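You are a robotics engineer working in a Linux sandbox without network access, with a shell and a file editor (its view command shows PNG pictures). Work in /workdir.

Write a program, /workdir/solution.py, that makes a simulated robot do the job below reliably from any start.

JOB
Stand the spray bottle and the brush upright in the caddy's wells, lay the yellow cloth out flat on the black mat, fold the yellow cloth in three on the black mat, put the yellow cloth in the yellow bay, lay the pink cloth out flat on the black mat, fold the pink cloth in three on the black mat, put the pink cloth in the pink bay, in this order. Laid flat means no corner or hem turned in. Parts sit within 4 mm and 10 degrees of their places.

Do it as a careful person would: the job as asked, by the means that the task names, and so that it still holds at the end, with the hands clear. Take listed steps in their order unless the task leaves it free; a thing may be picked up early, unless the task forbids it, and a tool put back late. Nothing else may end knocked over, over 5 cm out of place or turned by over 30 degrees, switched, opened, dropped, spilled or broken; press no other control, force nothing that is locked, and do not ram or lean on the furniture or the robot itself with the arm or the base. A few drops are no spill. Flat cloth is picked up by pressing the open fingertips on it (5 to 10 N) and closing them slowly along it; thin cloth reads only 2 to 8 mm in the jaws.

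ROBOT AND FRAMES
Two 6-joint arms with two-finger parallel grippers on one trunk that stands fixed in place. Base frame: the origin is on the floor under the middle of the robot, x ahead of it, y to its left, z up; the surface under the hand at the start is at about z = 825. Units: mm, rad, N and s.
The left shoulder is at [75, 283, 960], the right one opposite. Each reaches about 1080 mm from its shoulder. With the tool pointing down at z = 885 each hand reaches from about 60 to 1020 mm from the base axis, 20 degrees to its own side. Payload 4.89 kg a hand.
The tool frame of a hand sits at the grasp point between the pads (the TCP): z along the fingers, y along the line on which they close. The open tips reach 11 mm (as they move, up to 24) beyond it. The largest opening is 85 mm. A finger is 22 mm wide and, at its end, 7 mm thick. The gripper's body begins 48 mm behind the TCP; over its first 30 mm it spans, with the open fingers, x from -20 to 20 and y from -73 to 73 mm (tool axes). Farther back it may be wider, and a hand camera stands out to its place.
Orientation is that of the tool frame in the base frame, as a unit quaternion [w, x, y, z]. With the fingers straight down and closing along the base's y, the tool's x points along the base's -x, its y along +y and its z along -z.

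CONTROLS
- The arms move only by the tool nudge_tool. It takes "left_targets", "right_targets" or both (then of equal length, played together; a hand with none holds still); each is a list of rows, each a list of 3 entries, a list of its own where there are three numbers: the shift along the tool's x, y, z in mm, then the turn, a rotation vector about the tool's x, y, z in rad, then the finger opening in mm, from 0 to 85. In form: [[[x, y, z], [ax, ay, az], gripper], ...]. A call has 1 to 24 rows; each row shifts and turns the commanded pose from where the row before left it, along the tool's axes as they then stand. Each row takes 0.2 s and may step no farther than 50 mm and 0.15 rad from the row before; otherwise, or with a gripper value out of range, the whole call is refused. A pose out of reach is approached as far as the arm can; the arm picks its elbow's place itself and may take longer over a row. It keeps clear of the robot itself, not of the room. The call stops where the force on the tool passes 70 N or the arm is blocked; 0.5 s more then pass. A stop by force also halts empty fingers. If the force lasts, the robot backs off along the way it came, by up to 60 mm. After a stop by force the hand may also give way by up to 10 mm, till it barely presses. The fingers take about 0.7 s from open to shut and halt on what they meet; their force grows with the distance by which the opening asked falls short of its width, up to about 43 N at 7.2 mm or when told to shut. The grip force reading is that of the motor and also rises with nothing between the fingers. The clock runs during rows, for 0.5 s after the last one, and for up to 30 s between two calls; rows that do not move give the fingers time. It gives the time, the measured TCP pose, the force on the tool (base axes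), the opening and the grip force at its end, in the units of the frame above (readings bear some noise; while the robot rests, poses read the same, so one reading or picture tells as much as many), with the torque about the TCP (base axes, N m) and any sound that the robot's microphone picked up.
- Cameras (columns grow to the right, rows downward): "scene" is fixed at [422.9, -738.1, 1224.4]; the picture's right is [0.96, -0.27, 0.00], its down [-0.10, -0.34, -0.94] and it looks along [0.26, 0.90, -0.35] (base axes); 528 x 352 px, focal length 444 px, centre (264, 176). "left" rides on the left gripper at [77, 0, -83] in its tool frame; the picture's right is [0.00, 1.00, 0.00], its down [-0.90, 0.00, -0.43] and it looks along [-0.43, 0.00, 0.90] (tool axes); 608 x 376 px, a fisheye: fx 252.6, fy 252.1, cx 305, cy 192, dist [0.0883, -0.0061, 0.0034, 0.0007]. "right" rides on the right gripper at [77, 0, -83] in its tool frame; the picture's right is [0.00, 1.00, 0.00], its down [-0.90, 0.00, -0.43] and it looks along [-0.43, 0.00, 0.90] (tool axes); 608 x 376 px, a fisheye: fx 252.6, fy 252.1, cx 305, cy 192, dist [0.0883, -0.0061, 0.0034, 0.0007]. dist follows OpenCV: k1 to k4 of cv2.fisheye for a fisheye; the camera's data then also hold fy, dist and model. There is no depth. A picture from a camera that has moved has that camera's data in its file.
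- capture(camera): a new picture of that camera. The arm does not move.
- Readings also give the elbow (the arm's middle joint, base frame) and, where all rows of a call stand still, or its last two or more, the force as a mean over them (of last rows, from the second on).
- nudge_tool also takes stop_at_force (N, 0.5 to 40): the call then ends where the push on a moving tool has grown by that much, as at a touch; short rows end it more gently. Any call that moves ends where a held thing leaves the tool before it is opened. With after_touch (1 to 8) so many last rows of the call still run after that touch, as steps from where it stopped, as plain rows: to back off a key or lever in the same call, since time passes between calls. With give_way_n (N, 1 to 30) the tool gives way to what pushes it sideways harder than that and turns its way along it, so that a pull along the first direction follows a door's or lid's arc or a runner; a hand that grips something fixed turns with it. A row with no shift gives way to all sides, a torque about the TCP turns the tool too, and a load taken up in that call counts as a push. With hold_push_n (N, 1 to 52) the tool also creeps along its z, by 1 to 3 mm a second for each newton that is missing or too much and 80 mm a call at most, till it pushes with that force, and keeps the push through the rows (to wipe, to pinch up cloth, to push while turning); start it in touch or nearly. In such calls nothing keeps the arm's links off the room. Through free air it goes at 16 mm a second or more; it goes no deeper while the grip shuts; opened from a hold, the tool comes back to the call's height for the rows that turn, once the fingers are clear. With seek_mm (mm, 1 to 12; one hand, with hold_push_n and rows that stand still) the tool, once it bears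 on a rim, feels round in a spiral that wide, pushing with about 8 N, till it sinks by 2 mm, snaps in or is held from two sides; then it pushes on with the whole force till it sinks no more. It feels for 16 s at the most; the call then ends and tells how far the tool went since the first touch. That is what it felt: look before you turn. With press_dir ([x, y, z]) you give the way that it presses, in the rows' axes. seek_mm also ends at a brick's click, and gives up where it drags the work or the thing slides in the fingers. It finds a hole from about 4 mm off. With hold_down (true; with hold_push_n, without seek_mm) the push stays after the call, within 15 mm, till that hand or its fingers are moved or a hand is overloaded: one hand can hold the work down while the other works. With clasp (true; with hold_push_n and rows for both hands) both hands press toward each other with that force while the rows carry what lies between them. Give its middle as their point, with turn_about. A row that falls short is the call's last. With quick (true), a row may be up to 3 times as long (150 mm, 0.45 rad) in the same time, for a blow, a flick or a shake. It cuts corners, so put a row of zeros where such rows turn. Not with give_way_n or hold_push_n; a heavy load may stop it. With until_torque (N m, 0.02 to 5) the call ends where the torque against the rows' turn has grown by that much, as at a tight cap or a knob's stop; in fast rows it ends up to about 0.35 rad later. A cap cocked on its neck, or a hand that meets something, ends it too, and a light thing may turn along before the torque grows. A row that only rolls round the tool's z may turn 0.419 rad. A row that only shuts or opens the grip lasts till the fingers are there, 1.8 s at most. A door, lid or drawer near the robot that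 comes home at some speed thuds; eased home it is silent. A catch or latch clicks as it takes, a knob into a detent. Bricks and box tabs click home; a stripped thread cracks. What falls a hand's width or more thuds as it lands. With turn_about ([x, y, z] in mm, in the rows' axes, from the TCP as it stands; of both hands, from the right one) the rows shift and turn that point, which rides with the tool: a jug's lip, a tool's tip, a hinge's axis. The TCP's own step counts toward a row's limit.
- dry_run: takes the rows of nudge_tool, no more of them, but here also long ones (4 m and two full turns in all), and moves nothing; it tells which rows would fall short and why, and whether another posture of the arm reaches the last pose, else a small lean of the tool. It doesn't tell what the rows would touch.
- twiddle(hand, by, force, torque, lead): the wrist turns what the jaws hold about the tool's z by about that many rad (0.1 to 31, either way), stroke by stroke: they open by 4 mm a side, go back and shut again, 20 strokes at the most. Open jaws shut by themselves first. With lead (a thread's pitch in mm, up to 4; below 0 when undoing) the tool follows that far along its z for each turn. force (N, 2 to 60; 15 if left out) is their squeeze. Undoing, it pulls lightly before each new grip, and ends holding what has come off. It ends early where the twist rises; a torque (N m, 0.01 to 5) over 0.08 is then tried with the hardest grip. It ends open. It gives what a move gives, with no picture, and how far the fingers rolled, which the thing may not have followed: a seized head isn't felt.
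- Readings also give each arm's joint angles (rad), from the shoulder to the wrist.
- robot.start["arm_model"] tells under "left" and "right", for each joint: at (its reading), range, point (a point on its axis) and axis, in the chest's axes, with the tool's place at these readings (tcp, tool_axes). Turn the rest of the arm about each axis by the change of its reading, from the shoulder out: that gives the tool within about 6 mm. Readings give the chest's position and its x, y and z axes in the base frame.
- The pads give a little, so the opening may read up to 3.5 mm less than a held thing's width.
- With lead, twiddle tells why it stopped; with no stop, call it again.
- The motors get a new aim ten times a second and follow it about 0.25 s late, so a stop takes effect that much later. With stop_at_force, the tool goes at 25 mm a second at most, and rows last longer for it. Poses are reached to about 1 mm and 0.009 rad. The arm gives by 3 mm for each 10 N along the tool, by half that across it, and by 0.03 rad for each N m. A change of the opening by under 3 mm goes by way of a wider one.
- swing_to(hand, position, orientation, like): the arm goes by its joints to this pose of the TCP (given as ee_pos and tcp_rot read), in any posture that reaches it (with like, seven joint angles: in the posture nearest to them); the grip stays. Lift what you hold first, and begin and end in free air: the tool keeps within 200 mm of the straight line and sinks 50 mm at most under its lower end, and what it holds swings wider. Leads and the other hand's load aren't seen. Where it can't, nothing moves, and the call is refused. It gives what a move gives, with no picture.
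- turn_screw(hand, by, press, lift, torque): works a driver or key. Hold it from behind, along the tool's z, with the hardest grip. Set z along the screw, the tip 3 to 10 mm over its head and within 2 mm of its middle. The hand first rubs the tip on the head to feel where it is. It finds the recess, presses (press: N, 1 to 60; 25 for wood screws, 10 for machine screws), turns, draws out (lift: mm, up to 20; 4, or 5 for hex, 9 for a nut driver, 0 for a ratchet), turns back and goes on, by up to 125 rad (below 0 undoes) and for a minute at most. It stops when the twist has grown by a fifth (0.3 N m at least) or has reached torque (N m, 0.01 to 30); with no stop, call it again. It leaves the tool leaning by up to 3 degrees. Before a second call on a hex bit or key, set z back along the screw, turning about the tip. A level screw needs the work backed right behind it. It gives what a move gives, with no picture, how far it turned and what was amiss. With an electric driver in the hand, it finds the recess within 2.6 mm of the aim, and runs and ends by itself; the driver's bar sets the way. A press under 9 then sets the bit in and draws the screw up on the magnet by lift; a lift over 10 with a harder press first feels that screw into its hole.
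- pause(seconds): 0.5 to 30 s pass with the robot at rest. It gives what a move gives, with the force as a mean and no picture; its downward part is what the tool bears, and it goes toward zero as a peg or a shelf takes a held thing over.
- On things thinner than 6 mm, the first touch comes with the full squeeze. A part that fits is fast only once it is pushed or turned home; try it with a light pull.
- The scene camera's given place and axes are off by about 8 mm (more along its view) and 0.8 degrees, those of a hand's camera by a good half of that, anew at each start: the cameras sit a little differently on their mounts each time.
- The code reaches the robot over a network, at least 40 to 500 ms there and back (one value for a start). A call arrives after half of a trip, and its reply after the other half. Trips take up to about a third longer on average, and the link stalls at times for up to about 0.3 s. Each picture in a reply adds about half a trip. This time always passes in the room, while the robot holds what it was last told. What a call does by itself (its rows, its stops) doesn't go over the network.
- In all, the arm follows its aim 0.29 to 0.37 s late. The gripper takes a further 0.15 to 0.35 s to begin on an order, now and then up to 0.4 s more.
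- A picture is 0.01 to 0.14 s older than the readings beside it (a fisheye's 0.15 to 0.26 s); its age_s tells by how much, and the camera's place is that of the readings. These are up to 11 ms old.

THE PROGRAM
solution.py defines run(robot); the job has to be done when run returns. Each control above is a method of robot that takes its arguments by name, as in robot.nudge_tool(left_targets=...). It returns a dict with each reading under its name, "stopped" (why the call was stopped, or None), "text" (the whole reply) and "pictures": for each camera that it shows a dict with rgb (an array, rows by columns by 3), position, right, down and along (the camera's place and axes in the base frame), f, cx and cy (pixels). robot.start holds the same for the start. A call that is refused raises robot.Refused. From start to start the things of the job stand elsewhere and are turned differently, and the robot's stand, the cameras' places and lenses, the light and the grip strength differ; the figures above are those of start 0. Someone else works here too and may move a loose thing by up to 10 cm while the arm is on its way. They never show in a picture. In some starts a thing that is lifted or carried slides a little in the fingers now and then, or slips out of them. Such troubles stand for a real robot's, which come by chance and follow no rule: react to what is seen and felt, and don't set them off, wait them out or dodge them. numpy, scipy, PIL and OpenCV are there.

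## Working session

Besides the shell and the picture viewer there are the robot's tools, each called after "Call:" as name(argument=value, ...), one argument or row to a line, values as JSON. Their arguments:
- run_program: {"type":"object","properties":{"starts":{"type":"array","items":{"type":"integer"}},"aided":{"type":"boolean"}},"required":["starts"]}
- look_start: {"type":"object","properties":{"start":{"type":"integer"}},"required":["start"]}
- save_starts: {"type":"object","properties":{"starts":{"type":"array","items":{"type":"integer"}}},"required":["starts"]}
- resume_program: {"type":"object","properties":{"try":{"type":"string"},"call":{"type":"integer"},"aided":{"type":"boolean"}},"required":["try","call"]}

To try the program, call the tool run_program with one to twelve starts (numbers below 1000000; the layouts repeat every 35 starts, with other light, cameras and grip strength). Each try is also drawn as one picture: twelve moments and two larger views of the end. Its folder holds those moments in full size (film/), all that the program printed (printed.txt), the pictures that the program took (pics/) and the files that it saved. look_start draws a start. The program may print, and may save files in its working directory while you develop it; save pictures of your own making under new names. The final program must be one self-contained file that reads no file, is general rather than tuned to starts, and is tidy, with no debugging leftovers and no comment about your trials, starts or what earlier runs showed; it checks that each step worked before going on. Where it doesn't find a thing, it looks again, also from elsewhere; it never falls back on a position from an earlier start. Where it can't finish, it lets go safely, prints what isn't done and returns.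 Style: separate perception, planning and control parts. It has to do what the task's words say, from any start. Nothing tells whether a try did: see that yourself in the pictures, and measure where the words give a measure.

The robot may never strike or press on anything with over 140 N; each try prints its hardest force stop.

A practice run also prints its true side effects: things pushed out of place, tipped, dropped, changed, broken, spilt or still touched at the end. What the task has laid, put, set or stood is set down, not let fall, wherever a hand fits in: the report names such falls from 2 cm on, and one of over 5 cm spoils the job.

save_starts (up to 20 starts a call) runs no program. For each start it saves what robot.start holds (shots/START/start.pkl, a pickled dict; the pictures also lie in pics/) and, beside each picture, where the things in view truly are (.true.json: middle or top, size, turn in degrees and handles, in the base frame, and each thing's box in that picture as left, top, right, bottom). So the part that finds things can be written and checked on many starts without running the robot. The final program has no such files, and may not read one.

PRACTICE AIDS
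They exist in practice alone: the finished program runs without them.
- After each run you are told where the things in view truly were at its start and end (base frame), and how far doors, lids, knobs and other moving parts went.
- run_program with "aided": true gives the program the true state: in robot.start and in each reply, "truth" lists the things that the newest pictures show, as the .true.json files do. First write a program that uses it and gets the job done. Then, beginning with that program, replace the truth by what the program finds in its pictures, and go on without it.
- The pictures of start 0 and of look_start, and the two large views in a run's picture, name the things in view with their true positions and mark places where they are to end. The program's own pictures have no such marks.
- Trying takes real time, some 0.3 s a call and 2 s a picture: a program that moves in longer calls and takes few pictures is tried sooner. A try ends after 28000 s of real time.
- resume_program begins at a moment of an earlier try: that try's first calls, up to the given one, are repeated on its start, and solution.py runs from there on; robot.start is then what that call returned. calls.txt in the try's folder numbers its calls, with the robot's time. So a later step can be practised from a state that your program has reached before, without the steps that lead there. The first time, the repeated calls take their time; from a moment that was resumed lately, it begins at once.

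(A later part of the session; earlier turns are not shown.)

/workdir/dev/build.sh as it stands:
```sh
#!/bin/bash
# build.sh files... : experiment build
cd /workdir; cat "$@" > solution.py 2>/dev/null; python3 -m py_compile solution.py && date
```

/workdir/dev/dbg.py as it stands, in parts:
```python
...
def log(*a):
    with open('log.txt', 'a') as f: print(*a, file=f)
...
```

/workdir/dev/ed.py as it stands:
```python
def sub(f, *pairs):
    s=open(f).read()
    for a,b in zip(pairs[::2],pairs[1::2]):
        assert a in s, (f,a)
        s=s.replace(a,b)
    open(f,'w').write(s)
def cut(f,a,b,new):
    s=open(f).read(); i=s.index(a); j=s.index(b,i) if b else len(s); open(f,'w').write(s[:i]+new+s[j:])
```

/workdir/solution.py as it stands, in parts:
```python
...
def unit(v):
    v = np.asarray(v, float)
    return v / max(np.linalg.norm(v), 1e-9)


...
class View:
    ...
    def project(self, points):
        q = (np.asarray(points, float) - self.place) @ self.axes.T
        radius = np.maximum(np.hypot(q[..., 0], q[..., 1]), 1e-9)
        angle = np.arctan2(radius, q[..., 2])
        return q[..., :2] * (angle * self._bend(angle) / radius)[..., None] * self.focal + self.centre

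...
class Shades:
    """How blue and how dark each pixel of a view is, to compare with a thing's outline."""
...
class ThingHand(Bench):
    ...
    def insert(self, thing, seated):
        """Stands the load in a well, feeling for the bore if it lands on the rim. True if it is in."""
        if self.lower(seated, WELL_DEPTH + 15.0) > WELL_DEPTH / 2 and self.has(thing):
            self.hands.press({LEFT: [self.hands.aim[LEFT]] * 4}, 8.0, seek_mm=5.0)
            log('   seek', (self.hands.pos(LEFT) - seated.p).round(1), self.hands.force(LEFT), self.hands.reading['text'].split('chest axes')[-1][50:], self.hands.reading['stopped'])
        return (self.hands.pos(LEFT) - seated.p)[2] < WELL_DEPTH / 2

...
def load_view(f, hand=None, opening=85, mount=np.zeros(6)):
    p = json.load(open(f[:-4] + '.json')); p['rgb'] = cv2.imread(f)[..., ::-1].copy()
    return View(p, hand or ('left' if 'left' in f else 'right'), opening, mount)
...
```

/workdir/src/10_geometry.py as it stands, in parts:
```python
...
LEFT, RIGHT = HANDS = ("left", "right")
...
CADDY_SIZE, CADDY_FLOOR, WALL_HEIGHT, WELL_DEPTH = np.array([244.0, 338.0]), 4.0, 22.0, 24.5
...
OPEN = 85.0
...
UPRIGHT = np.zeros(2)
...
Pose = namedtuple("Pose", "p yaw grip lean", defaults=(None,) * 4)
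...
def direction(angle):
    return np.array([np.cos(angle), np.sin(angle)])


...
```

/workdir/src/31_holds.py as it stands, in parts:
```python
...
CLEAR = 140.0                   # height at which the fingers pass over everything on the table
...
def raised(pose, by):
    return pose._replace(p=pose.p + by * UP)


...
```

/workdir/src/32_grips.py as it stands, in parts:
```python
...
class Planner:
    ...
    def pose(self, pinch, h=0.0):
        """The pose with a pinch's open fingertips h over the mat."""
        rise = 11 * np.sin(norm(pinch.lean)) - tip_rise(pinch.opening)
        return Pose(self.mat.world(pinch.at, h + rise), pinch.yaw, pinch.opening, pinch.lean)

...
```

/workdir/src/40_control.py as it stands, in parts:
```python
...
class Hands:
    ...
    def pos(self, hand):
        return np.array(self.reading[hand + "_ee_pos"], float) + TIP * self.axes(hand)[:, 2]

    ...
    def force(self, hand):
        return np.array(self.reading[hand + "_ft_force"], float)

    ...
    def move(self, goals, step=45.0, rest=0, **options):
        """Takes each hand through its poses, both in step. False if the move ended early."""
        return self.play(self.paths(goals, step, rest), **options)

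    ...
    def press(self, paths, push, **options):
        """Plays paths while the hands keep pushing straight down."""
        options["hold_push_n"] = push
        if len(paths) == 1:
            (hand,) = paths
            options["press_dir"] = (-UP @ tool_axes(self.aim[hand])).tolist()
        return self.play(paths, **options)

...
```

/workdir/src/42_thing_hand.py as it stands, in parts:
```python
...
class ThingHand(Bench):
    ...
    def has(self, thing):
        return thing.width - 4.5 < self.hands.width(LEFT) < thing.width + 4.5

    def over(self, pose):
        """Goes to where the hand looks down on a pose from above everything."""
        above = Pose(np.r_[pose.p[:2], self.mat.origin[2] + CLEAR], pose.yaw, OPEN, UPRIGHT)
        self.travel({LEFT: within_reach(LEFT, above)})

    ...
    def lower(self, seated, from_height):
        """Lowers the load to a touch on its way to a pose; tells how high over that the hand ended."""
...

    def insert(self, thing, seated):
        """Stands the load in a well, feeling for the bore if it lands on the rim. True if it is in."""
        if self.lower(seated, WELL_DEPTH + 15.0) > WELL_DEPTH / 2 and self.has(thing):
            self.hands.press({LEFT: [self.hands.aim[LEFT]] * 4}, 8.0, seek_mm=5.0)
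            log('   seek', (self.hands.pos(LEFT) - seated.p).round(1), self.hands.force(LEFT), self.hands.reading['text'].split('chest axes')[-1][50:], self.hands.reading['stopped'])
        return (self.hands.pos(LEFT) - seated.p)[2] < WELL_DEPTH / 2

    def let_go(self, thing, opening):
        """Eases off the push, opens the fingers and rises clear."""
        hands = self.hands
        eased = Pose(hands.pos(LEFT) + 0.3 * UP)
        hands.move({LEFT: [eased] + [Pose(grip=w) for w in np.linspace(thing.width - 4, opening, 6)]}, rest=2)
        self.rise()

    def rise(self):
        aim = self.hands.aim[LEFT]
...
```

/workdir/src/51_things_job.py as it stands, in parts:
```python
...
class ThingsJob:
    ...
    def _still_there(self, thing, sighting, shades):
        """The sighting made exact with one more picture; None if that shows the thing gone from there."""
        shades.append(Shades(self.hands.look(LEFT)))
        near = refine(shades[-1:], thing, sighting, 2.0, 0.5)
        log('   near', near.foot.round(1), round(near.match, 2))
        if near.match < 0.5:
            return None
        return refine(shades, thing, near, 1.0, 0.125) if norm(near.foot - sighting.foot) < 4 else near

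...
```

View /tmp/a.png

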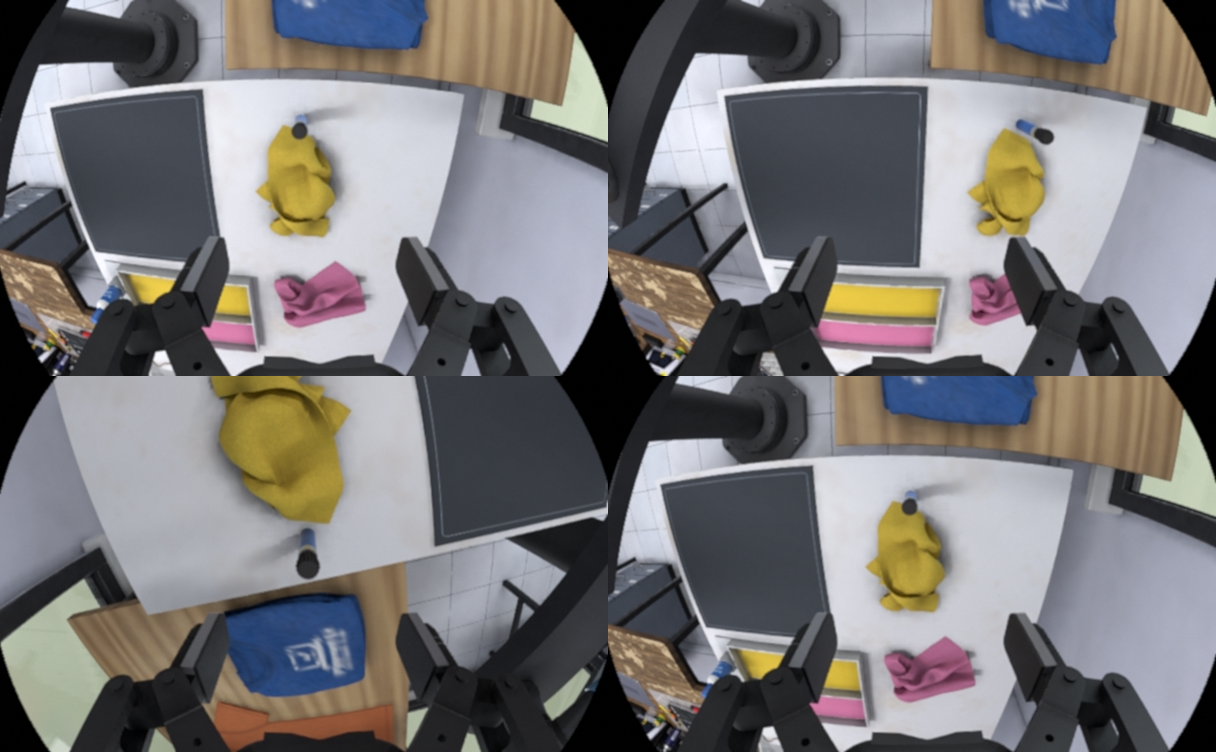

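```bash
cd /workdir && cat dev/load.py dev/b.sh dev/ed.py && cat > /tmp/t.py <<'E'
import sys; sys.path.insert(0,'/workdir')
import os; os.chdir('/tmp')
exec(open('/workdir/solution.py').read())
ims=[]
for f in ['016_start1001/pics/049_left','016_start1001/pics/046_left']:
    v=load_view('/workdir/runs/'+f+'.png'); s=Shades(v)
    p=v.project(np.array([668.9,324.5,860.])).astype(int)
    w=np.s_[p[1]-40:p[1]+40,p[0]-40:p[0]+40]
    m=np.dstack([s.maps[...,0],s.maps[...,1],0*s.maps[...,0]])*255
    ims.append(np.hstack([v.rgb[w][...,::-1],m[w].astype(np.uint8)]))
    for h in (5,15,25,35,45):
        q=v.project(np.array([668.9,324.5,825.+h])+7*unit((v.place-np.array([668.9,324.5,0]))*[1,1,0])).astype(int); print(h,v.rgb[q[1],q[0]],s.maps[q[1],q[0]])
cv2.imwrite('/tmp/a.png',cv2.resize(np.hstack(ims),None,fx=3,fy=3,interpolation=0))
E
python3 /tmp/t.py
```

```text
import glob, os, re
exec(open('/workdir/solution.py').read())
def run_cal(run):
    d = '/workdir/runs/%s/' % run
    for l in open(d + 'log.txt'):
        if l.startswith('CAL'):
            o, y, m = eval(l[3:].split('#')[0]); return Frame(o, deg(y)), dict(zip(HANDS, map(np.array, m)))
    fs = sorted(glob.glob(d + 'pics/*left.png') + glob.glob(d + 'pics/*right.png'))[:6]
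    vs = [load_view(f) for f in fs]; M, me, sc = fit_mounts(vs, find_mat(vs[:2])); return M, me
def overviews(run):
    M, me = run_cal(run)
    for f in sorted(glob.glob('/workdir/runs/%s/pics/*right.png' % run))[3:]:
        v = load_view(f, mount=me[RIGHT])
        if abs(M.local(v.place)[2] - 333) < 20: yield M, v
#!/bin/bash
cd /workdir; dev/build.sh src/[0-9]*.py "$@"
def sub(f, *pairs):
    s=open(f).read()
    for a,b in zip(pairs[::2],pairs[1::2]):
        assert a in s, (f,a)
        s=s.replace(a,b)
    open(f,'w').write(s)
def cut(f,a,b,new):
    s=open(f).read(); i=s.index(a); j=s.index(b,i) if b else len(s); open(f,'w').write(s[:i]+new+s[j:])
5 [ 98 100 106] [0. 0.]
15 [51 56 68] [0.   0.89]
25 [58 66 80] [0.05 0.54]
35 [62 72 91] [0.18 0.22]
45 [65 75 96] [0.2 0.1]
5 [154 158 170] [0. 0.]
15 [ 53  73 112] [0.86 0.02]
25 [ 59  86 140] [1. 0.]
35 [ 63  95 153] [1. 0.]
45 [ 60  94 156] [1. 0.]
```

View /tmp/a.png

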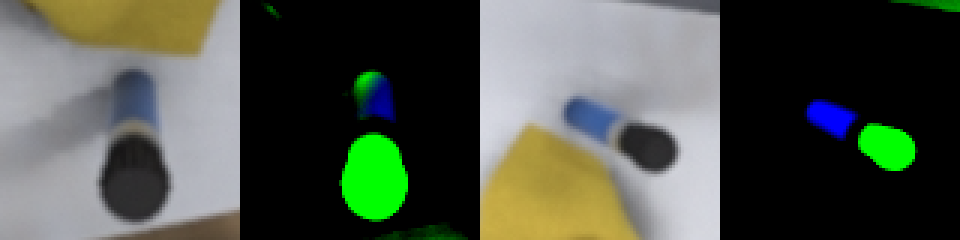

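```bash
cd /workdir && python3 - <<'E'
import sys; sys.path.insert(0,'dev')
from ed import *
sub('src/42_thing_hand.py',
"above = Pose(np.r_[pose.p[:2], self.mat.origin[2] + CLEAR], pose.yaw, OPEN, UPRIGHT)",
"above = Pose(np.r_[pose.p[:2] - 35 * direction(pose.yaw), self.mat.origin[2] + CLEAR], pose.yaw, OPEN, UPRIGHT)")
cut('src/42_thing_hand.py','    def insert(','    def let_go','''    def insert(self, thing, seated):
        """Stands the load in a well: from the rim, by a light push and then by feeling round. True if it is in."""
        hands = self.hands
        height = self.lower(seated, WELL_DEPTH + 15.0)
        for rows, options in ((14, {}), (4, {"seek_mm": 4.0})):
            if height > WELL_DEPTH - 5 and self.has(thing):
                hands.press({LEFT: [hands.aim[LEFT]] * rows}, 5.0, **options)
                height = (hands.pos(LEFT) - seated.p)[2]
                log('   pushed', options, (hands.pos(LEFT) - seated.p).round(1), hands.force(LEFT))
        if 2.0 < height <= WELL_DEPTH - 5:
            hands.move({LEFT: raised(hands.aim[LEFT], -height - 3)}, step=2.2, stop_at_force=6.0)
            log('   sunk', (hands.pos(LEFT) - seated.p).round(1), hands.force(LEFT))
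        return (hands.pos(LEFT) - seated.p)[2] < WELL_DEPTH / 2

''')
sub('src/51_things_job.py',"if near.match < 0.5:","if near.match < 0.35:")
E
cat src/21_cloth.py src/32_grips.py
```

```text
# ----------------------------------------------------------------------------
# Perception: cloth
# ----------------------------------------------------------------------------

Dye = namedtuple("Dye", "hues saturation weights")
DYES = {"yellow": Dye((17, 35), 110, (0.5, 0.5, -1.0)), "pink": Dye((150, 179), 55, (1.0, -1.0, 0.0))}

# A point of the rim that sticks out; trust (0 to 1) tells how much it looks like a cut corner,
# and bends how crooked the rim is after and before it.
Corner = namedtuple("Corner", "at inward trust bends", defaults=((0.0, 0.0),))


def colour_mask(rgb, colour):
    """Where the colour shows, out to half its strength at a blurred edge."""
    dye = DYES[colour]
    hue, saturation, value = cv2.split(cv2.cvtColor(rgb, cv2.COLOR_RGB2HSV))
    strength = cv2.GaussianBlur(rgb.astype(np.float32) @ np.float32(dye.weights), (0, 0), 1.0)
    right_hue = (hue > dye.hues[0]) & (hue < dye.hues[1]) & (value > 25)
    pure = cv2.morphologyEx((right_hue & (saturation > dye.saturation)).astype(np.uint8), cv2.MORPH_OPEN, disc(1))
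    if not pure.any():
        return pure > 0
    core = cv2.erode(cv2.morphologyEx(pure, cv2.MORPH_CLOSE, disc(3)), disc(8))
    full = cv2.dilate(strength * pure, disc(7))
    rim = (cv2.dilate(pure, disc(4)) > 0) & (strength > 0.5 * full) & (strength > 0.25 * np.median(strength[pure > 0]))
    return rim | (core > 0)


def disc(radius):
    return cv2.getStructuringElement(cv2.MORPH_ELLIPSE, (2 * radius + 1,) * 2)


def fit_line(points):
    """Middle, direction (first to last point) and scatter of points along a line."""
    middle = points.mean(0)
    along = np.linalg.svd(points - middle, full_matrices=False)[2][0]
    along = along * np.sign(along @ (points[-1] - points[0]))
    return middle, along, cross2(points - middle, along).std()


class Outline:
    """The rim of a cloth seen from above: points a millimetre apart, anticlockwise."""

    def __init__(self, points, hidden):
        self.points, self.hidden = points, hidden
        twice = cross2(points, np.roll(points, -1, 0))
        self.area = twice.sum() / 2
        self.centre = ((points + np.roll(points, -1, 0)) * twice[:, None]).sum(0) / (3 * twice.sum())
        self.corners = self._corners()

    def rim_point(self, i):
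        p, n = self.points, len(self.points)
        return Corner(p[i], unit(perp(p[(i + 15) % n] - p[i - 15])), 0.0)

    def _corners(self):
        p, n = self.points, len(self.points)
        before, after = p - np.roll(p, 9, 0), np.roll(p, -9, 0) - p
        turn = np.arctan2(cross2(before, after), (before * after).sum(1))
        corners = []
        for i in np.flatnonzero(turn > deg(25)):
            near = np.arange(i - 12, i + 13) % n
            if turn[i] == turn[near].max() and not self.hidden[near].any():
                inward = unit(perp(unit(p[(i + 20) % n] - p[(i + 3) % n]) + unit(p[i - 3] - p[i - 20])))
                bends = [fit_line(p[(i + s * np.arange(4, 60)) % n])[2] for s in (1, -1)]
                corners.append(Corner(p[i], inward, (self._squareness(i, 18) + self._squareness(i, 40)) / 2, bends))
        return corners

    def _squareness(self, i, leg):
        """How well two straight hems of this length meet in a sharp right angle at point i."""
        p, n = self.points, len(self.points)
        (m0, d0, e0), (m1, d1, e1) = (fit_line(p[(i + s * np.arange(4, leg)) % n]) for s in (-1, 1))
        if abs(cross2(d0, d1)) < 0.3:
            return 0.0
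        meet = m0 + d0 * cross2(m1 - m0, d1) / cross2(d0, d1)
        angle = np.arccos(np.clip(d0 @ d1, -1, 1))
        rounding = max(norm(p[np.arange(i - 8, i + 9) % n] - meet).min() - 1.5, 0)
        return np.exp(-((angle - np.pi / 2) / deg(20)) ** 2 - (rounding / 2.5) ** 2 - ((e0 + e1) * 15 / leg) ** 2)


def find_cloth(view, frame, colour, allowed, centre=(0, 0), half=270, h=1.0):
    """The outline of the largest patch of the colour within allowed(u, v); None if there is none."""
    step = 0.5
    grid = square_grid(centre, half, step)
    rgb, seen = view.from_above(frame, grid, h)
    seen &= allowed(grid[..., 0], grid[..., 1])
    mask = colour_mask(rgb * seen[..., None], colour).astype(np.uint8)
    rims = cv2.findContours(mask, cv2.RETR_EXTERNAL, cv2.CHAIN_APPROX_NONE)[0]
    rim = max(rims, key=cv2.contourArea, default=None)
    if rim is None or cv2.contourArea(rim) * step ** 2 < 1500:
        return None
    cols, rows = rim[:, 0].T
    unseen = cv2.dilate(np.pad(~seen, 1, constant_values=True).astype(np.uint8), disc(3))[1:-1, 1:-1]
    points = gaussian_filter1d(grid[rows, cols], 1.5, axis=0, mode="wrap")
    length = np.r_[0, np.cumsum(norm(np.diff(points, axis=0)))]
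    even = np.arange(0, length[-1], 1.0)
    hidden = np.interp(even, length, unseen[rows, cols]) > 0
    outline = Outline(np.stack([np.interp(even, length, points[:, k]) for k in (0, 1)], 1), hidden)
    DEBUG_outline(rgb, grid, outline)
    return outline


class Box:
    """The rectangle that most of an outline follows; its axes a and b are those nearest u and v."""

    def __init__(self, outline):
        p = outline.points[~outline.hidden]
        along = np.roll(p, -8, 0) - np.roll(p, 8, 0)
        headings = np.arctan2(along[:, 1], along[:, 0])
        angle = np.angle(np.exp(4j * headings).sum()) / 4
        for width in deg([20, 10, 5]):
            off = wrap(headings - angle, 0, np.pi / 2)
            angle += np.average(off, weights=np.exp(-(off / width) ** 2) + 1e-9)
        self.angle, self.axes = angle, np.array([direction(angle), perp(direction(angle))])
        limits = np.zeros((2, 2))
        for k, axis in enumerate(self.axes):
            for side, sign in enumerate((-1, 1)):
                facing = np.abs(wrap(headings - heading(perp(sign * axis)))) < deg(20)
                reach = (p[facing] if facing.sum() > 15 else p) @ axis * sign
                limits[k, side] = sign * np.percentile(reach, 65 if facing.sum() > 15 else 100)
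        self.size = limits[:, 1] - limits[:, 0]
        self.centre = limits.mean(1) @ self.axes
        self.outline = outline

    def point(self, ab):
        return self.centre + np.asarray(ab, float) @ self.axes

    def corner(self, signs):
        return self.point(np.asarray(signs) * self.size / 2)

    def inward(self, signs):
        return unit(-np.asarray(signs, float) @ self.axes)

    def missing(self, signs):
        """How far the cloth stays short of a corner of the box, along the diagonal."""
        return ((self.outline.points - self.corner(signs)) @ self.inward(signs)).min()

    def tip(self, signs):
        """The cloth's own corner nearest to one of the box; its trust is nil if the rim is blunt there."""
        near = [c for c in self.outline.corners if norm(c.at - self.corner(signs)) < 60]
        blunt = Corner(self.corner(signs) + self.missing(signs) * self.inward(signs), self.inward(signs), 0.0)
        return max(near + [blunt], key=lambda corner: corner.trust)

    def misfit(self):
        """How far the outline strays from the box at most."""
        outside = np.abs((self.outline.points - self.centre) @ self.axes.T) - self.size / 2
        return np.abs(outside.max(1)).max()

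    def hem_point(self, side, along):
        """The point of the rim on one side along a, at a given place along b."""
        local = (self.outline.points - self.centre) @ self.axes.T
        return self.point((side * np.median(np.abs(local[(local[:, 0] * side > 0) & (np.abs(local[:, 1] - along) < 8), 0])), along))

    def spread(self):
        """Whether the cloth lies open, though perhaps rumpled."""
        return self.outline.area > 0.87 * CLOTH_SIDE ** 2 and np.abs(self.size - CLOTH_SIDE).max() < 28

    def turned_in(self):
        return min(self.tip(signs).trust for signs in BOX_CORNERS) < 0.3

    def flat(self):
        """Whether the cloth lies on the mat at its full size, with straight hems and four sharp corners."""
        return (self.outline.area > 0.97 * CLOTH_SIDE ** 2 and np.abs(self.size - CLOTH_SIDE).max() < 6
                and self.misfit() < 6 and min(self.tip(signs).trust for signs in BOX_CORNERS) > 0.55
                and np.abs(self.outline.points).max() < MAT_SIDE / 2 - 4 and abs(self.angle) < deg(8))


BOX_CORNERS = ((-1, -1), (1, -1), (1, 1), (-1, 1))


# ----------------------------------------------------------------------------
# Planning: where and how to pinch cloth (places and directions in the mat's frame)
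# ----------------------------------------------------------------------------

CORNER_OPENING, CORNER_LIP, CORNER_MARGIN = 34.0, 7.0, 17.0
SURE = 0.58                     # trust from which a tip counts as a cut corner
LEAST_GAP, LEAST_ROOM = 8.0, 6.0

# A pinch: its middle, the way from the outer finger to the inner one, the hand's yaw and lean,
# the opening that it starts with, the trust that it takes a corner, and that corner's bisector.
Pinch = namedtuple("Pinch", "at inward yaw lean opening trust bisector")

# A lane to lay cloth in: the way it is drawn, the left hand's side, and where the drawing starts.
Lane = namedtuple("Lane", "drag left start")
LANES = {1: Lane(V, -U, -150.0), -1: Lane(-U, V, -145.0)}

# How to lay a hem: the lane and, for each hand, its pinch, its turn on the way and the place where it ends.
Lay = namedtuple("Lay", "lane pinches turns ends")


def pair_merit(a, b, distance):
    """How likely two tips with these trusts are to be the ends of one hem."""
    return a * b * np.interp(distance, [150, 190, 262, 290], [0, 1, 1, 0])


def from_tip(pinch):
    """The way from a corner's tip to the shut jaws, with the cloth laid flat."""
    aside = np.sqrt(2) * pinch.bisector - pinch.inward
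    return (CORNER_LIP + CORNER_OPENING) * pinch.inward + CORNER_MARGIN * aside


class Planner:
    """Chooses poses on the mat that the arms reach and that keep clear of things and of each other."""

    def __init__(self, mat, obstacles):
        self.mat, self.obstacles = mat, obstacles

    def pose(self, pinch, h=0.0):
        """The pose with a pinch's open fingertips h over the mat."""
        rise = 11 * np.sin(norm(pinch.lean)) - tip_rise(pinch.opening)
        return Pose(self.mat.world(pinch.at, h + rise), pinch.yaw, pinch.opening, pinch.lean)

    def pinches(self, hand, rim, inset, opening, may_lean=False):
        """The pinches that close square to the rim at a point, the least rolled first."""
        at = rim.at + inset * rim.inward
        above = self.mat.world(at, 60.0)
        across = self.mat.along(perp(rim.inward))[:2]
        lean = lean_to_reach(hand, above, across * np.sign(across @ outward(hand, above)))
        if norm(lean) > (deg(32) if may_lean else 0):
            return []
        yaws = self.mat.yaw + heading(rim.inward) + np.pi * (np.arange(-3, 3) + 0.5)
        options = [Pinch(at, rim.inward, yaw, lean, opening, rim.trust, rim.inward)
                   for yaw in sorted(yaws, key=lambda yaw: abs(yaw - arm_heading(hand, above)))
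                   if in_roll_range(hand, above, yaw)]
        return [p for p in options if self.obstacles.room(hand, self.pose(p)) > LEAST_ROOM]

    def corner_pinches(self, hand, corner, may_lean=False):
        """The pinches that close along either hem of a corner, as cloth pleats best that way."""
        options = []
        for side, bend in zip((-1, 1), corner.bends):
            along, aside = turned(corner.inward, side * deg(45)), turned(corner.inward, -side * deg(45))
            rim = Corner(corner.at + CORNER_MARGIN * aside, along, corner.trust - 0.02 * min(bend, 4))
            options += [pinch._replace(bisector=corner.inward) for pinch in
                        self.pinches(hand, rim, CORNER_LIP + CORNER_OPENING / 2, CORNER_OPENING, may_lean)]
        return options

    def single(self, outline, rng):
        """The left hand's pinch that most likely takes a corner; None if it reaches no rim."""
        options = []
        for corner in outline.corners:
            options += self.corner_pinches(LEFT, corner, True) if corner.trust > 0.25 else []
        rims = [outline.rim_point(i) for i in range(0, len(outline.points), 30) if not outline.hidden[i]]
        for rim in outline.corners + rims:
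            options += self.pinches(LEFT, rim._replace(trust=0.0), 30.0, 40.0, True)

        def merit(pinch):
            return (pinch.trust + norm(pinch.at - outline.centre) / 600 - norm(pinch.lean) / 3
                    - self.trail_turn(pinch)[1] + rng.uniform(0, 0.04))
        return max(options, key=merit, default=None)

    def trail_turn(self, pinch, offset=0.0):
        """The left hand's turn that lets the cloth trail behind its corner, and its cost."""
        best = heading(-V) - heading(pinch.bisector) + offset
        turns = [(wrap(best) + k * np.pi, 0.3 * (k % 2)) for k in range(-2, 3)]
        return min(((turn, cost + 0.02 * abs(turn)) for turn, cost in turns
                    if all(in_roll_range(LEFT, self.mat.world((0, v)), pinch.yaw + turn) for v in (-110, 250))),
                   key=lambda option: option[1])

    def hem(self, outline, rng):
        """The lay that starts with pinching two sure corners of one hem; None if there is none."""
        sure = [corner for corner in outline.corners if corner.trust > SURE]
        pairs = [(pair_merit(a.trust, b.trust, norm(a.at - b.at)) * rng.uniform(0.85, 1.15), a, b)
                 for a in sure for b in sure]
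        for merit, a, b in sorted(pairs, key=lambda pair: -pair[0]):
            lay = merit > 0.25 and self.lay(self.corner_pinches(LEFT, a), self.corner_pinches(RIGHT, b))
            if lay:
                return lay
        return None

    def second(self, outline, held):
        """The lay that starts with the right hand taking the next corner to the left hand's."""
        tip = held.at - from_tip(held)
        merits = [(pair_merit(1.0, corner.trust, norm(corner.at - tip)), corner) for corner in outline.corners]
        for merit, corner in sorted(merits, key=lambda option: -option[0]):
            toward = self.mat.along(unit(corner.at - held.at))[:2]
            leaning = [held._replace(lean=angle * toward) for angle in deg([0, 14, 28])]
            lay = merit > SURE and self.lay(leaning, self.corner_pinches(RIGHT, corner))
            if lay:
                return lay
        return None

    def lay(self, lefts, rights):
        """Chooses among each hand's pinches, and the lane that keeps the cloth's upper face up."""
        best = (-np.inf, None)
        for left in lefts:
            for right in rights:
                pinches, hem = {LEFT: left, RIGHT: right}, left.at - right.at
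                lane = LANES[1 if cross2(hem, left.bisector + right.bisector) > 0 else -1]
                swing = wrap(heading(lane.left) - heading(hem))
                corners = {h: SIDE[h] * lane.left + lane.drag for h in HANDS}
                turns = {h: wrap(heading(-corners[h]) - heading(pinches[h].bisector), swing) for h in HANDS}
                ends = {h: corners[h] * CLOTH_SIDE / 2 + turned(from_tip(pinches[h]), turns[h]) for h in HANDS}
                places = {h: [self.mat.world(ends[h] - t * lane.drag) for t in (240, 0)] for h in HANDS}
                if abs(wrap(self.mat.yaw + heading(hem) - np.pi / 2)) > deg(100) or not all(
                        in_roll_range(h, p, pinches[h].yaw + turns[h]) for h in HANDS for p in places[h]):
                    continue
                gaps = [gap_between(self.pose(left), self.pose(right, h)) for h in (0.0, 40.0)]
                for t in (0.0, 0.33, 0.67, 1.0):
                    gaps.append(gap_between(*(Pose(places[h][1], pinches[h].yaw + swing * (1 - t) + turns[h] * t,
                                                   0.0, UPRIGHT) for h in HANDS)))
                rolled = sum(abs(pinches[h].yaw - arm_heading(h, places[h][1])) for h in HANDS)
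                along_hem = sum(abs(turned(pinches[h].inward, turns[h]) @ lane.left) for h in HANDS)
                merit = min(min(gaps), 20.0) - rolled - 30 * norm(left.lean) + ALONG_HEM * along_hem
                if min(gaps) > LEAST_GAP and merit > best[0]:
                    best = (merit, Lay(lane, pinches, turns, ends))
        return best[1]

    def pair(self, corners, inset, opening):
        """A pinch for each hand at its own place on the rim, with the most room between the hands."""
        options = [{LEFT: left, RIGHT: right} for left in self.pinches(LEFT, corners[LEFT], inset, opening)
                   for right in self.pinches(RIGHT, corners[RIGHT], inset, opening)]
        if not options:
            raise Failed("the cloth lies out of reach")
        return max(options, key=lambda o: min(gap_between(self.pose(o[LEFT]), self.pose(o[RIGHT])), 60.0))

    def view(self, hand, centre, looks, yaw):
        """A pose from which a hand's camera sees the table round a place, looking along one of these ways."""
        height, ahead = (231.0, 45.0) if hand == RIGHT else (180.0, -10.0)
        poses = [Pose(self.mat.world(centre + ahead * look, height), self.mat.yaw + heading(look) + k * 2 * np.pi,
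                      OPEN, UPRIGHT) for look in looks for k in (-1, 0, 1)]
        pose = min((p for p in poses if in_roll_range(hand, p.p, p.yaw)), key=lambda p: abs(p.yaw - yaw))
        while not reaches(hand, pose.p):
            pose = pose._replace(p=pose.p - np.r_[10 * outward(hand, pose.p), 0.0])
        return pose

    def free_yaw(self, hand, places, yaw):
        """The yaw nearest to the given one at which shut fingers stand freely on these places."""
        def merit(turn):
            poses = [Pose(self.mat.world(at), yaw + turn, 0.0, UPRIGHT) for at in places]
            allowed = all(in_roll_range(hand, pose.p, pose.yaw) for pose in poses)
            return allowed, min(15.0, *(self.obstacles.room(hand, pose) for pose in poses)), -abs(turn)
        return yaw + max(deg(np.arange(-180, 181, 20.0)), key=merit)


def square_for(box):
    """The flat cloth's place nearest to a box that lies well within the mat: middle and axes."""
    angle = np.clip(box.angle, -deg(5), deg(5))
    play = MAT_SIDE / 2 - 10 - CLOTH_SIDE / 2 * (np.cos(angle) + abs(np.sin(angle)))
    return np.clip(box.centre, -play, play), np.array([direction(angle), perp(direction(angle))])


def smoothing_moves(box):
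    """Which two corners to draw where: by hand, the place to press and its shift."""
    centre, axes = square_for(box)
    moves = {}
    for signs in BOX_CORNERS:
        tip, goal = box.tip(signs), centre + np.array(signs) * CLOTH_SIDE / 2 @ axes
        sharp = tip.trust > 0.3
        moves[signs] = (tip.at + (20 if sharp else 38) * box.inward(signs),
                        goal - (tip.at if sharp else box.corner(signs)))
    pull = {signs: -shift @ box.inward(signs) for signs, (_, shift) in moves.items()}
    if norm(centre - box.centre) > 16:
        pair = sorted(BOX_CORNERS, key=pull.get)[2:]
    else:
        pair = max((BOX_CORNERS[::2], BOX_CORNERS[1::2]), key=lambda pair: sum(norm(moves[s][1]) + pull[s] for s in pair))
    right, left = sorted(pair, key=lambda signs: 1.1 * signs[1] - signs[0])
    return {LEFT: moves[left], RIGHT: moves[right]}
```

```bash
cd /workdir && cat src/43_cloth_hands.py src/52_cloth_job.py dev/e10.py dev/x5.py
```

```text
# ----------------------------------------------------------------------------
# Control: handling cloth
# ----------------------------------------------------------------------------

PINCH_PUSH, STROKE_PUSH = 8.0, 3.0
LEAST_CLOTH, ONE_PLEAT = 1.0, 3.3       # openings: below the first the jaws are empty


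class ClothHands(Bench):
    """Pinches, lays and smooths cloth. held has the pinch of each hand that holds some."""

    def __init__(self, hands, planner):
        super().__init__(hands, planner.mat)
        self.planner, self.held = planner, {}

    def grip(self, hand):
        """A hand's pinch as the hand now stands."""
        pinch, aim = self.held[hand], self.hands.aim[hand]
        return pinch._replace(at=self.where(hand)[:2], inward=turned(pinch.inward, aim.yaw - pinch.yaw), yaw=aim.yaw,
                              lean=aim.lean, bisector=turned(pinch.bisector, aim.yaw - pinch.yaw))

    def holding(self):
        """Whether every hand still has its cloth; those that have not are struck off."""
        lost = [h for h in self.held if self.hands.width(h) < LEAST_CLOTH]
        for hand in lost:
            del self.held[hand]
        return not lost

    def _at(self, hand, h, shift=(0.0, 0.0)):
        """The present place, shifted along the mat, with the fingertips h over it."""
        return Pose(self.mat.world(self.where(hand)[:2] + shift, h + 11 * np.sin(norm(self.hands.aim[hand].lean))))

    def _work_jaws(self, openings, shifts, push):
        """Goes through openings while pressing down; each hand shifts by so much per mm of opening."""
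        paths = {}
        for hand, shift in shifts.items():
            start = self.hands.aim[hand]
            paths[hand] = [start] * 3
            for k, opening in enumerate(openings):
                creep = 0.03 * (k % 2) * U          # rows that move keep to their time
                offset = self.mat.along(shift * (opening - start.grip) + creep)
                sink = tip_rise(opening) - tip_rise(start.grip)
                paths[hand].append(start._replace(p=start.p + offset - sink * UP, grip=opening))
        self.hands.press(paths, push)

    def pinch(self, pinches, floor=0.0):
        """Presses open fingertips on the cloth and draws the outer one in. True if all hold it."""
        self.travel({h: self.planner.pose(p, 40.0) for h, p in pinches.items()})
        self.hands.move({h: self.planner.pose(p, floor + 4.0) for h, p in pinches.items()}, step=20.0)
        opening = max(p.opening for p in pinches.values())
        self._work_jaws(np.r_[np.linspace(opening, 0, 9)[1:], 0, 0, 0],
                        {h: -p.inward / 2 for h, p in pinches.items()}, PINCH_PUSH)
        say(self.hands, ' shut', *pinches)
        self.held.update(pinches)
        self.hands.move({h: self._at(h, floor + 14.0)._replace(lean=p.lean) for h, p in pinches.items()}, step=10.0)
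        say(self.hands, ' pinched', *pinches)
        return self.holding()

    def _lift_off(self, hands):
        self.hands.move({h: Pose(self.hands.aim[h].p + 45 * UP) for h in hands}, step=25.0)
        for hand in hands:
            self.held.pop(hand, None)
            DEBUG_snap(self.hands, hand, 'off')

    def let_go(self, hands):
        """Lowers what the hands hold, opens them and lifts them off."""
        if hands:
            self.hands.move({h: self._at(h, 12.0) for h in hands})
            self.hands.move({h: Pose(grip=45.0) for h in hands})
            self._lift_off(hands)

    def undo_pinch(self, hands, floor=0.0, extra=14.0):
        """Sets a pinched rim down with its edge outward and draws the pleat out flat."""
        if not hands:
            return
        grips = {h: self.grip(h) for h in hands}
        self.hands.move({h: [self._at(h, floor + z, d * g.inward) for d, z in ((0.0, 11.0), (8.0, 3.0))]
                         for h, g in grips.items()}, step=8.0)
        self.stroke({h: -8.0 * g.inward for h, g in grips.items()})
        opening = max(g.opening for g in grips.values()) + extra
        self._work_jaws(np.r_[np.linspace(0, opening, 10)[1:], opening, opening],
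                        {h: -g.inward / 2 for h, g in grips.items()}, STROKE_PUSH)
        self._lift_off(hands)

    def sweep_open(self, hands, floor=0.0):
        """Lets go of a rim that was turned over and brushes its edge on, away from the cloth."""
        if hands:
            self.hands.move({h: self._at(h, floor + 5) for h in hands}, step=8.0)
            self.hands.move({h: Pose(grip=30.0) for h in hands})
            self.hands.move({h: self._at(h, floor + 5, 55 * self.grip(h).inward) for h in hands}, step=8.0)
            self._lift_off(hands)

    def stroke(self, shifts):
        """Slides fingertips that nearly touch along the surface while they press on it."""
        goals = {h: Pose(self.hands.aim[h].p + self.mat.along(shift)) for h, shift in shifts.items()}
        paths = self.hands.paths(goals, step=6.0)
        self.hands.press({h: [self.hands.aim[h]] * 3 + path for h, path in paths.items()}, STROKE_PUSH)

    def slide(self, moves):
        """Presses shut fingertips on the cloth and draws it along: by hand, a place and a shift."""
        poses = {}
        for hand, (at, shift) in moves.items():
            yaw = self.planner.free_yaw(hand, (at, at + shift), self.hands.aim[hand].yaw)
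            poses[hand] = Pose(self.mat.world(at, 40.0), yaw, 0.0, UPRIGHT)
        self.travel(poses)
        self.hands.move({h: self._at(h, 4.0) for h in moves}, step=20.0)
        self.stroke({h: shift for h, (_, shift) in moves.items()})
        self.hands.move({h: self._at(h, 30.0) for h in moves}, step=25.0)

    def trail_out(self, turn):
        """Lets the cloth hang from the left hand and draws it out along the table."""
        world, (u, v, h), aim = self.mat.world, self.where(LEFT), self.hands.aim[LEFT]
        rise = [aim._replace(p=world((u, v), max(h, 60.0))),
                Pose(world((0.2 * u, v), max(h, 190.0)), aim.yaw + 0.3 * turn, 0.0, UPRIGHT),
                Pose(world((10, -60), 360.0), aim.yaw + turn, 0.0, UPRIGHT)]
        lane = (((15, -110), 360.0), ((15, -110), 326.0), ((8, 0), 271.0), ((-10, 215), 46.0), ((-10, 245), 21.0))
        if self.hands.move({LEFT: [within_reach(LEFT, pose) for pose in rise]}):
            self.hands.move({LEFT: [Pose(world(*stage)) for stage in lane]}, step=35.0)
        say(self.hands, ' trailed', LEFT)
        return self.holding()

    def lay_out(self, lay):
        """Lifts the cloth with both hands, draws its hem taut and lays it down along the lane."""
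        world, lane = self.mat.world, lay.lane
        start = {h: self.where(h)[:2] for h in HANDS}
        middle, hem = (start[LEFT] + start[RIGHT]) / 2, start[LEFT] - start[RIGHT]
        swing = wrap(heading(lane.left) - heading(hem))
        goals = {h: [] for h in HANDS}
        for t, height in ((0.15, 85.0), (0.4, 175.0), (0.7, 245.0), (1.0, 260.0)):
            centre = middle * (1 - t) + 0.7 * lane.start * lane.drag * t
            half = direction(heading(hem) + swing * t) * norm(hem) / 2
            for h in HANDS:
                aim = self.hands.aim[h]
                lean = spin(swing * t)[:2, :2] @ aim.lean
                goals[h].append(within_reach(h, Pose(world(centre + SIDE[h] * half, height),
                                                     aim.yaw + lay.turns[h] * t, 0.0, lean)))
        self.hands.move(goals)

        def hem_at(span, along, height):
            return {h: Pose(world(SIDE[h] * span / 2 * lane.left + along * lane.drag, height)) for h in HANDS}

        if self.holding():
            self.hands.move(hem_at(CLOTH_SIDE + 10, 0.7 * lane.start, 260.0), step=3.0, stop_at_force=1.2)
        span = norm(self.hands.pos(LEFT) - self.hands.pos(RIGHT)) - 7
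        say(self.hands, ' taut %.0f' % span, LEFT, RIGHT)
        middle, across = (lay.ends[LEFT] + lay.ends[RIGHT]) / 2, unit(lay.ends[LEFT] - lay.ends[RIGHT])
        stages = [hem_at(span, lane.start, 238.0), hem_at(span, lane.start + 65, 200.0)]
        stages += [{h: Pose(world(middle + SIDE[h] * span / 2 * across - short * lane.drag, height)) for h in HANDS}
                   for short, height in ((30.0, 38.0), (0.0, 16.0))]
        upright = {h: self.hands.aim[h]._replace(p=stages[0][h].p, lean=UPRIGHT) for h in HANDS}
        if gap_between(upright[LEFT], upright[RIGHT]) > 0:
            stages[0] = {h: within_reach(h, upright[h]) for h in HANDS}
            stages[2] = {h: upright[h]._replace(p=stages[2][h].p) for h in HANDS}
        for _ in HANDS:
            if self.hands.move({h: [stage[h] for stage in stages] for h in HANDS}, step=30.0):
                break
            stages = [stage for stage in stages if stage[LEFT].p[2] < self.hands.aim[LEFT].p[2]] or stages[-1:]
        return self.holding()

    def set_down(self):
        """Releases cloth that was drawn along: a single pleat is drawn flat, a bunch is let go."""
        if len(self.held) == 2 and gap_between(*(self.hands.aim[h]._replace(lean=UPRIGHT) for h in HANDS)) < 2:
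            self._release([RIGHT])
            self.travel({RIGHT: self.parked(RIGHT)})
        self._release(list(self.held))

    def _release(self, hands):
        if any(self.hands.aim[h].lean.any() for h in hands):
            self.hands.move({h: Pose(lean=UPRIGHT) for h in hands})
        self.undo_pinch([h for h in hands if self.hands.width(h) < ONE_PLEAT or self.held[h].trust > SURE])
        self.let_go([h for h in hands if h in self.held])

    def turn_over(self, hinge, drag, floor):
        """Carries the held hem over a line through hinge and lets it go on the far side."""
        goals = {}
        for hand in HANDS:
            at = self.where(hand)[:2]
            radius = (hinge - at) @ drag
            goals[hand] = [Pose(self.mat.world(at + drag * (radius * (1 - np.cos(t)) - 6 * t / np.pi),
                                               floor + 6 + 0.8 * radius * np.sin(t)))
                           for t in np.linspace(0, np.pi, 9)[1:]]
        self.hands.move(goals, step=15.0)
        say(self.hands, ' flipped', LEFT, RIGHT)
        kept = self.holding()
        self.sweep_open(list(self.held), floor)
        return kept


# ----------------------------------------------------------------------------
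# The job: one cloth from its heap to its bay
# ----------------------------------------------------------------------------

MOST_LAYS = 6
SEARCH_PLACES = ((0.0, 290.0), (200.0, 310.0), (0.0, 0.0), (100.0, 400.0))
HEM_OPENING, HEM_INSET, HEM_MARGIN = 32.0, 16.0, 18.0
END_OPENING, END_INSET, END_LEAN = 34.0, {LEFT: 37.0, RIGHT: 47.0}, deg(16)
TWO_PLEATS = 4.0


class ClothJob:
    def __init__(self, hands, planner, colour, rng):
        self.hands, self.planner, self.mat, self.colour, self.rng = hands, planner, planner.mat, colour, rng
        self.work = ClothHands(hands, planner)
        self.last_seen = None

    # Looking

    def _on_table(self, u, v):
        """Where cloth can lie outside the caddy, whose floors have the cloths' colours."""
        local = self.planner.obstacles.caddy.local(self.mat.world(np.stack([u, v], -1)))
        return (u > -175) & (np.abs(local[..., :2]) > CADDY_SIZE / 2 + 1).any(-1)

    def _look(self, centre, looks):
        """The cloth's outline in a picture from above a place."""
        hand = RIGHT if centre[1] < 170 else LEFT
        centre = np.asarray(centre, float)
        goals = {hand: self.planner.view(hand, centre, looks if hand == RIGHT else (U,), self.hands.aim[hand].yaw)}
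        if OTHER[hand] not in self.work.held:
            goals[OTHER[hand]] = self.work.parked(OTHER[hand])
        self.work.travel(goals)
        outline = find_cloth(self.hands.look(hand), self.mat, self.colour, self._on_table, centre)
        if outline: log('view', _n[0], 'area %.0f' % outline.area, 'hid %d' % outline.hidden.sum(), [(int(k.at[0]), int(k.at[1]), int(100 * k.trust)) for k in outline.corners if k.trust > 0.1])
        return outline

    def survey(self):
        """The cloth's whole outline, looked for where it was last and then everywhere."""
        for place in ([] if self.last_seen is None else [self.last_seen]) + list(SEARCH_PLACES):
            outline = self._look(place, (U, -U) if 80 < place[1] else (U, V, -U, -V))
            if outline is None:
                continue
            if outline.hidden.sum() > 10 or norm(outline.centre - place) > 110:
                long_way = np.argmax(np.ptp(outline.points, axis=0))
                outline = self._look(outline.centre, ((V, -V), (U, -U))[long_way]) or outline
            self.last_seen = outline.centre
            return outline
        raise Failed(f"the {self.colour} cloth was not found")

    # Laying out

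    def lay_flat(self):
        for _ in range(MOST_LAYS):
            outline = self.survey()
            if self.hands.reading['t'] > T_CAP and not Box(outline).spread(): break
            if Box(outline).spread() and self._smooth(outline):
                return
            if self.hands.reading['t'] > T_CAP: break
            self._lay_anew(self.outline if Box(outline).spread() else outline)
        raise Failed(f"the {self.colour} cloth would not lie flat")

    def _lay_anew(self, outline):
        work = self.work
        lay = self.planner.hem(outline, self.rng)
        if lay:
            log('HEM', [(p.at.round(), round(p.trust, 2)) for p in lay.pinches.values()], lay.lane.drag, kinds(lay))
            self._take(lay.pinches)
        else:
            pinch = self.planner.single(outline, self.rng)
            if pinch is None:
                raise Failed(f"the {self.colour} cloth lies out of reach")
            log('ONE', pinch.at.round(), round(pinch.trust, 2), np.degrees(norm(pinch.lean)).round())
            work.travel({RIGHT: work.parked(RIGHT)})
            self._take({LEFT: pinch})
        if list(work.held) == [LEFT]:
            lay = self._take_second()
        if len(work.held) == 2:
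            work.lay_out(lay)
            self.last_seen = np.zeros(2)
        work.set_down()

    def _take(self, pinches):
        """Pinches corners; a hand that comes up empty looks again and tries once more."""
        if self.work.pinch(pinches):
            return
        for hand in [h for h in pinches if h not in self.work.held]:
            old = pinches[hand]
            self.hands.move({hand: self.planner.pose(old, 70.0)._replace(grip=OPEN)})
            outline = find_cloth(self.hands.look(hand), self.mat, self.colour, self._on_table, old.at, 110)
            near = [c for c in (outline.corners if outline else []) if norm(c.at - old.at) < 50]
            corner = max(near, key=lambda c: c.trust, default=None)
            options = self.planner.corner_pinches(hand, corner, len(pinches) == 1) if corner else []
            options = [p for p in options if abs(p.yaw - old.yaw) < 0.5]
            log('RETRY', hand, corner and round(corner.trust, 2), len(options))
            if options:
                self.work.pinch({hand: old._replace(at=options[0].at + 3 * old.inward)})

    def _take_second(self):
        """Trails the cloth from the left hand till the next corner shows, and takes that with the right."""
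        work = self.work
        work.travel({RIGHT: work.parked(RIGHT)})
        for offset in deg([0, 60, -60]) if work.held[LEFT].trust > 0.5 else [0.0]:
            turn = self.planner.trail_turn(work.grip(LEFT), offset)[0]
            kept = work.trail_out(turn)
            self.last_seen = np.array([0.0, 130.0])
            if not kept or work.held[LEFT].trust <= 0.5:
                break
            outline = self._look((0.0, 0.0), (V,))
            lay = outline and self.planner.second(outline, work.grip(LEFT))
            if lay:
                log('SECOND', lay.pinches[RIGHT].at.round(), round(lay.pinches[RIGHT].trust, 2), lay.lane.drag, kinds(lay), np.degrees(norm(lay.pinches[LEFT].lean)).round())
                self.hands.move({LEFT: Pose(lean=lay.pinches[LEFT].lean)})
                self._take({RIGHT: lay.pinches[RIGHT]})
                if RIGHT in work.held:
                    return lay
            work.travel({RIGHT: work.parked(RIGHT)})
        return None

    def _smooth(self, outline):
        """Draws the corners of a spread cloth to those of a square on the mat. True once it lies flat there."""
        for attempt in range(7):
            self.outline = outline
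            box = Box(outline)
            log('BOX', box.centre.round(), box.size.round(), round(np.degrees(box.angle), 1), [round(box.missing(s)) for s in BOX_CORNERS], [int(100 * box.tip(s).trust) for s in BOX_CORNERS], round(box.misfit(), 1))
            if box.flat():
                return True
            if attempt == 6 or not box.spread() or (attempt >= 2 and box.turned_in()):
                return False
            moves = smoothing_moves(box)
            log('SLIDE', [(h[0], at.round(), d.round()) for h, (at, d) in moves.items()])
            self.work.slide(moves)
            self.last_seen = np.zeros(2)
            outline = self.survey()

    # Folding

    def fold_in_three(self):
        box = Box(self.outline)
        for side, floor in ((-1, 2.0), (1, 4.0)):
            a, b = box.axes
            corners = {h: Corner(box.hem_point(side, SIDE[h] * (box.size[1] / 2 - HEM_MARGIN)), -side * a, 1.0)
                       for h in HANDS}
            flap = 78.0 if side < 0 else box.size[0] - 84.0
            pinches = self.planner.pair(corners, HEM_INSET, HEM_OPENING)
            if not self.work.pinch(pinches):
                self.work.pinch({h: p._replace(at=p.at + 6 * p.inward) for h, p in pinches.items() if h not in self.work.held})
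            if len(self.work.held) < 2:
                self.work.undo_pinch(list(self.work.held))
                return False
            self.work.turn_over(box.point((side * (box.size[0] / 2 - flap), 0)), -side * a, floor)
            self.outline = self.survey()
            box = Box(self.outline)
            log('FOLDED', box.centre.round(), box.size.round(), round(np.degrees(box.angle), 1), round(box.misfit(), 1))
        return True

    # Putting away

    def _take_end(self, hand, box):
        work, (a, b) = self.work, box.axes
        end = Corner(box.point((0, SIDE[hand] * box.size[1] / 2)), -SIDE[hand] * b, 1.0)
        pinch = min(self.planner.pinches(hand, end, 19.0, 44.0), key=lambda p: SIDE[hand] * direction(p.yaw - self.mat.yaw) @ a)
        work.pinch({hand: pinch._replace(lean=0.09 * self.mat.along(pinch.inward)[:2])}, floor=5.0)
        self.hands.move({hand: Pose(lean=UPRIGHT)})

    def _take_strip(self, box, how):
        work, (a, b) = self.work, box.axes
        log('STRIP', how)
        if how == 'end':
            work.travel({RIGHT: work.parked(RIGHT)})
            for h in HANDS: self._take_end(h, box)
        else:
            pinches = {}
            for h in HANDS:
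                rim = Corner(box.hem_point(-1, SIDE[h] * (box.size[1] / 2 - 28)), a, 1.0)
                pinches[h] = min(self.planner.pinches(h, rim, 20 + {'on': 7.0, 'scoop': -1.0}[how], 40.0), key=lambda p: direction(p.yaw - self.mat.yaw) @ b)
                pinches[h] = pinches[h]._replace(lean=0.03 * self.mat.along(a)[:2])
            work.pinch(pinches, floor=5.0)
            self.hands.move({h: Pose(lean=UPRIGHT) for h in HANDS})
        for h in HANDS: DEBUG_snap(self.hands, h, how)
        return min(self.hands.width(h) for h in HANDS) > 3.0

    def put_away(self, hows):
        work, caddy = self.work, self.planner.obstacles.caddy
        for how in hows:
            box = Box(self.outline)
            if self._take_strip(box, how): break
            work.undo_pinch(list(work.held), 4.0, 2.0)
            self.outline = self.survey()
        else:
            return False
        turn = caddy.yaw - self.mat.yaw - box.angle
        lifted, over, lowered = {}, {}, {}
        for hand in HANDS:
            aim = self.hands.aim[hand]
            place = BAYS[self.bay] + (work.where(hand)[:2] - box.centre) @ box.axes.T - SIDE[hand] * 2 * V
            ahead = 0 * U if how == 'end' else 28 * U
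            high = caddy.world(place + ahead, 85.0)
            lean = lean_to_reach(hand, caddy.world(place + ahead, 55.0), caddy.along(U)[:2], aim.lean)
            lifted[hand] = Pose(self.mat.world(work.where(hand), 85.0))
            over[hand] = Pose(high, aim.yaw + turn, 0.0, lean)
            lowered[hand] = [Pose(caddy.world(place + ahead, 48.0)), Pose(caddy.world(place, 18.0))]
        self.hands.move({h: [lifted[h], over[h]] for h in HANDS}, step=25.0)
        say(self.hands, ' over', LEFT, RIGHT)
        for h in HANDS: DEBUG_snap(self.hands, h, 'carry')
        self.hands.move(lowered, step=12.0)
        if any(self.hands.aim[h].lean.any() for h in HANDS):
            for h in HANDS: work.undo_pinch([h], 6.0, -6.0)
        else:
            work.undo_pinch(list(HANDS), 6.0, 0.0)
        work.travel({LEFT: work.parked(LEFT), RIGHT: within_reach(RIGHT, Pose(caddy.world(BAYS[self.bay] + 30 * U, 150.0), caddy.yaw, OPEN, UPRIGHT))})
        cv2.imwrite('bay.jpg', self.hands.look(RIGHT).rgb[..., ::-1])
T_CAP = 230
def kinds(lay): return ''.join('Q' if abs(turned(lay.pinches[h].inward, lay.turns[h]) @ lay.lane.left) > 0.7 else 'P' for h in HANDS)
def run(robot):
    global ALONG_HEM
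    H = Hands(robot)
    M = calibrate(H, robot); k = variant(robot)
    ALONG_HEM = (15, -15)[k % 2]
    caddy = Frame(M.world((302, 27.6), 2), M.yaw)
    ob = Obstacles(caddy); ob.posts = {'bottle': (caddy.world((-60, -144)), 17, 114), 'brush': (caddy.world((60, -144)), 10, 85)}
    J = ClothJob(H, Planner(M, ob), 'yellow', np.random.default_rng(k)); J.bay = ('yellow', 'pink')[k // 2 % 2]
    log('VARIANT', ALONG_HEM, J.bay)
    try:
        J.lay_flat(); say(H, 'FLAT')
        if J.fold_in_three(): J.put_away([['on', 'scoop', 'end'], ['scoop', 'on', 'end'], ['end', 'on', 'scoop']][k % 3])
    except Failed as e: log('FAILED', e)
    say(H, 'end')
def calibrate(H, robot):
    views = [View(robot.start['pictures'][h], h, OPEN) for h in HANDS]
    M = find_mat(views)
    W = M.world
    H.move({LEFT: Pose(W((-40, 60), 206), deg(45)), RIGHT: Pose(W((150, -330), 206), deg(-30))}); views.append(H.look(LEFT))
    H.move({LEFT: Pose(W((0, -50), 106), deg(-120))}); views.append(H.look(LEFT))
    H.move({LEFT: Pose(W((-100, 300), 206), deg(-45)), RIGHT: Pose(W((60, 0), 206))}); views.append(H.look(RIGHT))
    H.move({RIGHT: Pose(W((-50, 0), 106), deg(120))}); views.append(H.look(RIGHT))
    M, H.mount_error, sc = fit_mounts(views, M)
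    log("CAL", M.origin.round(2).tolist(), ",", round(float(np.degrees(M.yaw)), 3), ",", [H.mount_error[h].round(5).tolist() for h in HANDS], "#", sc); say(H, "cal")
    return M
```

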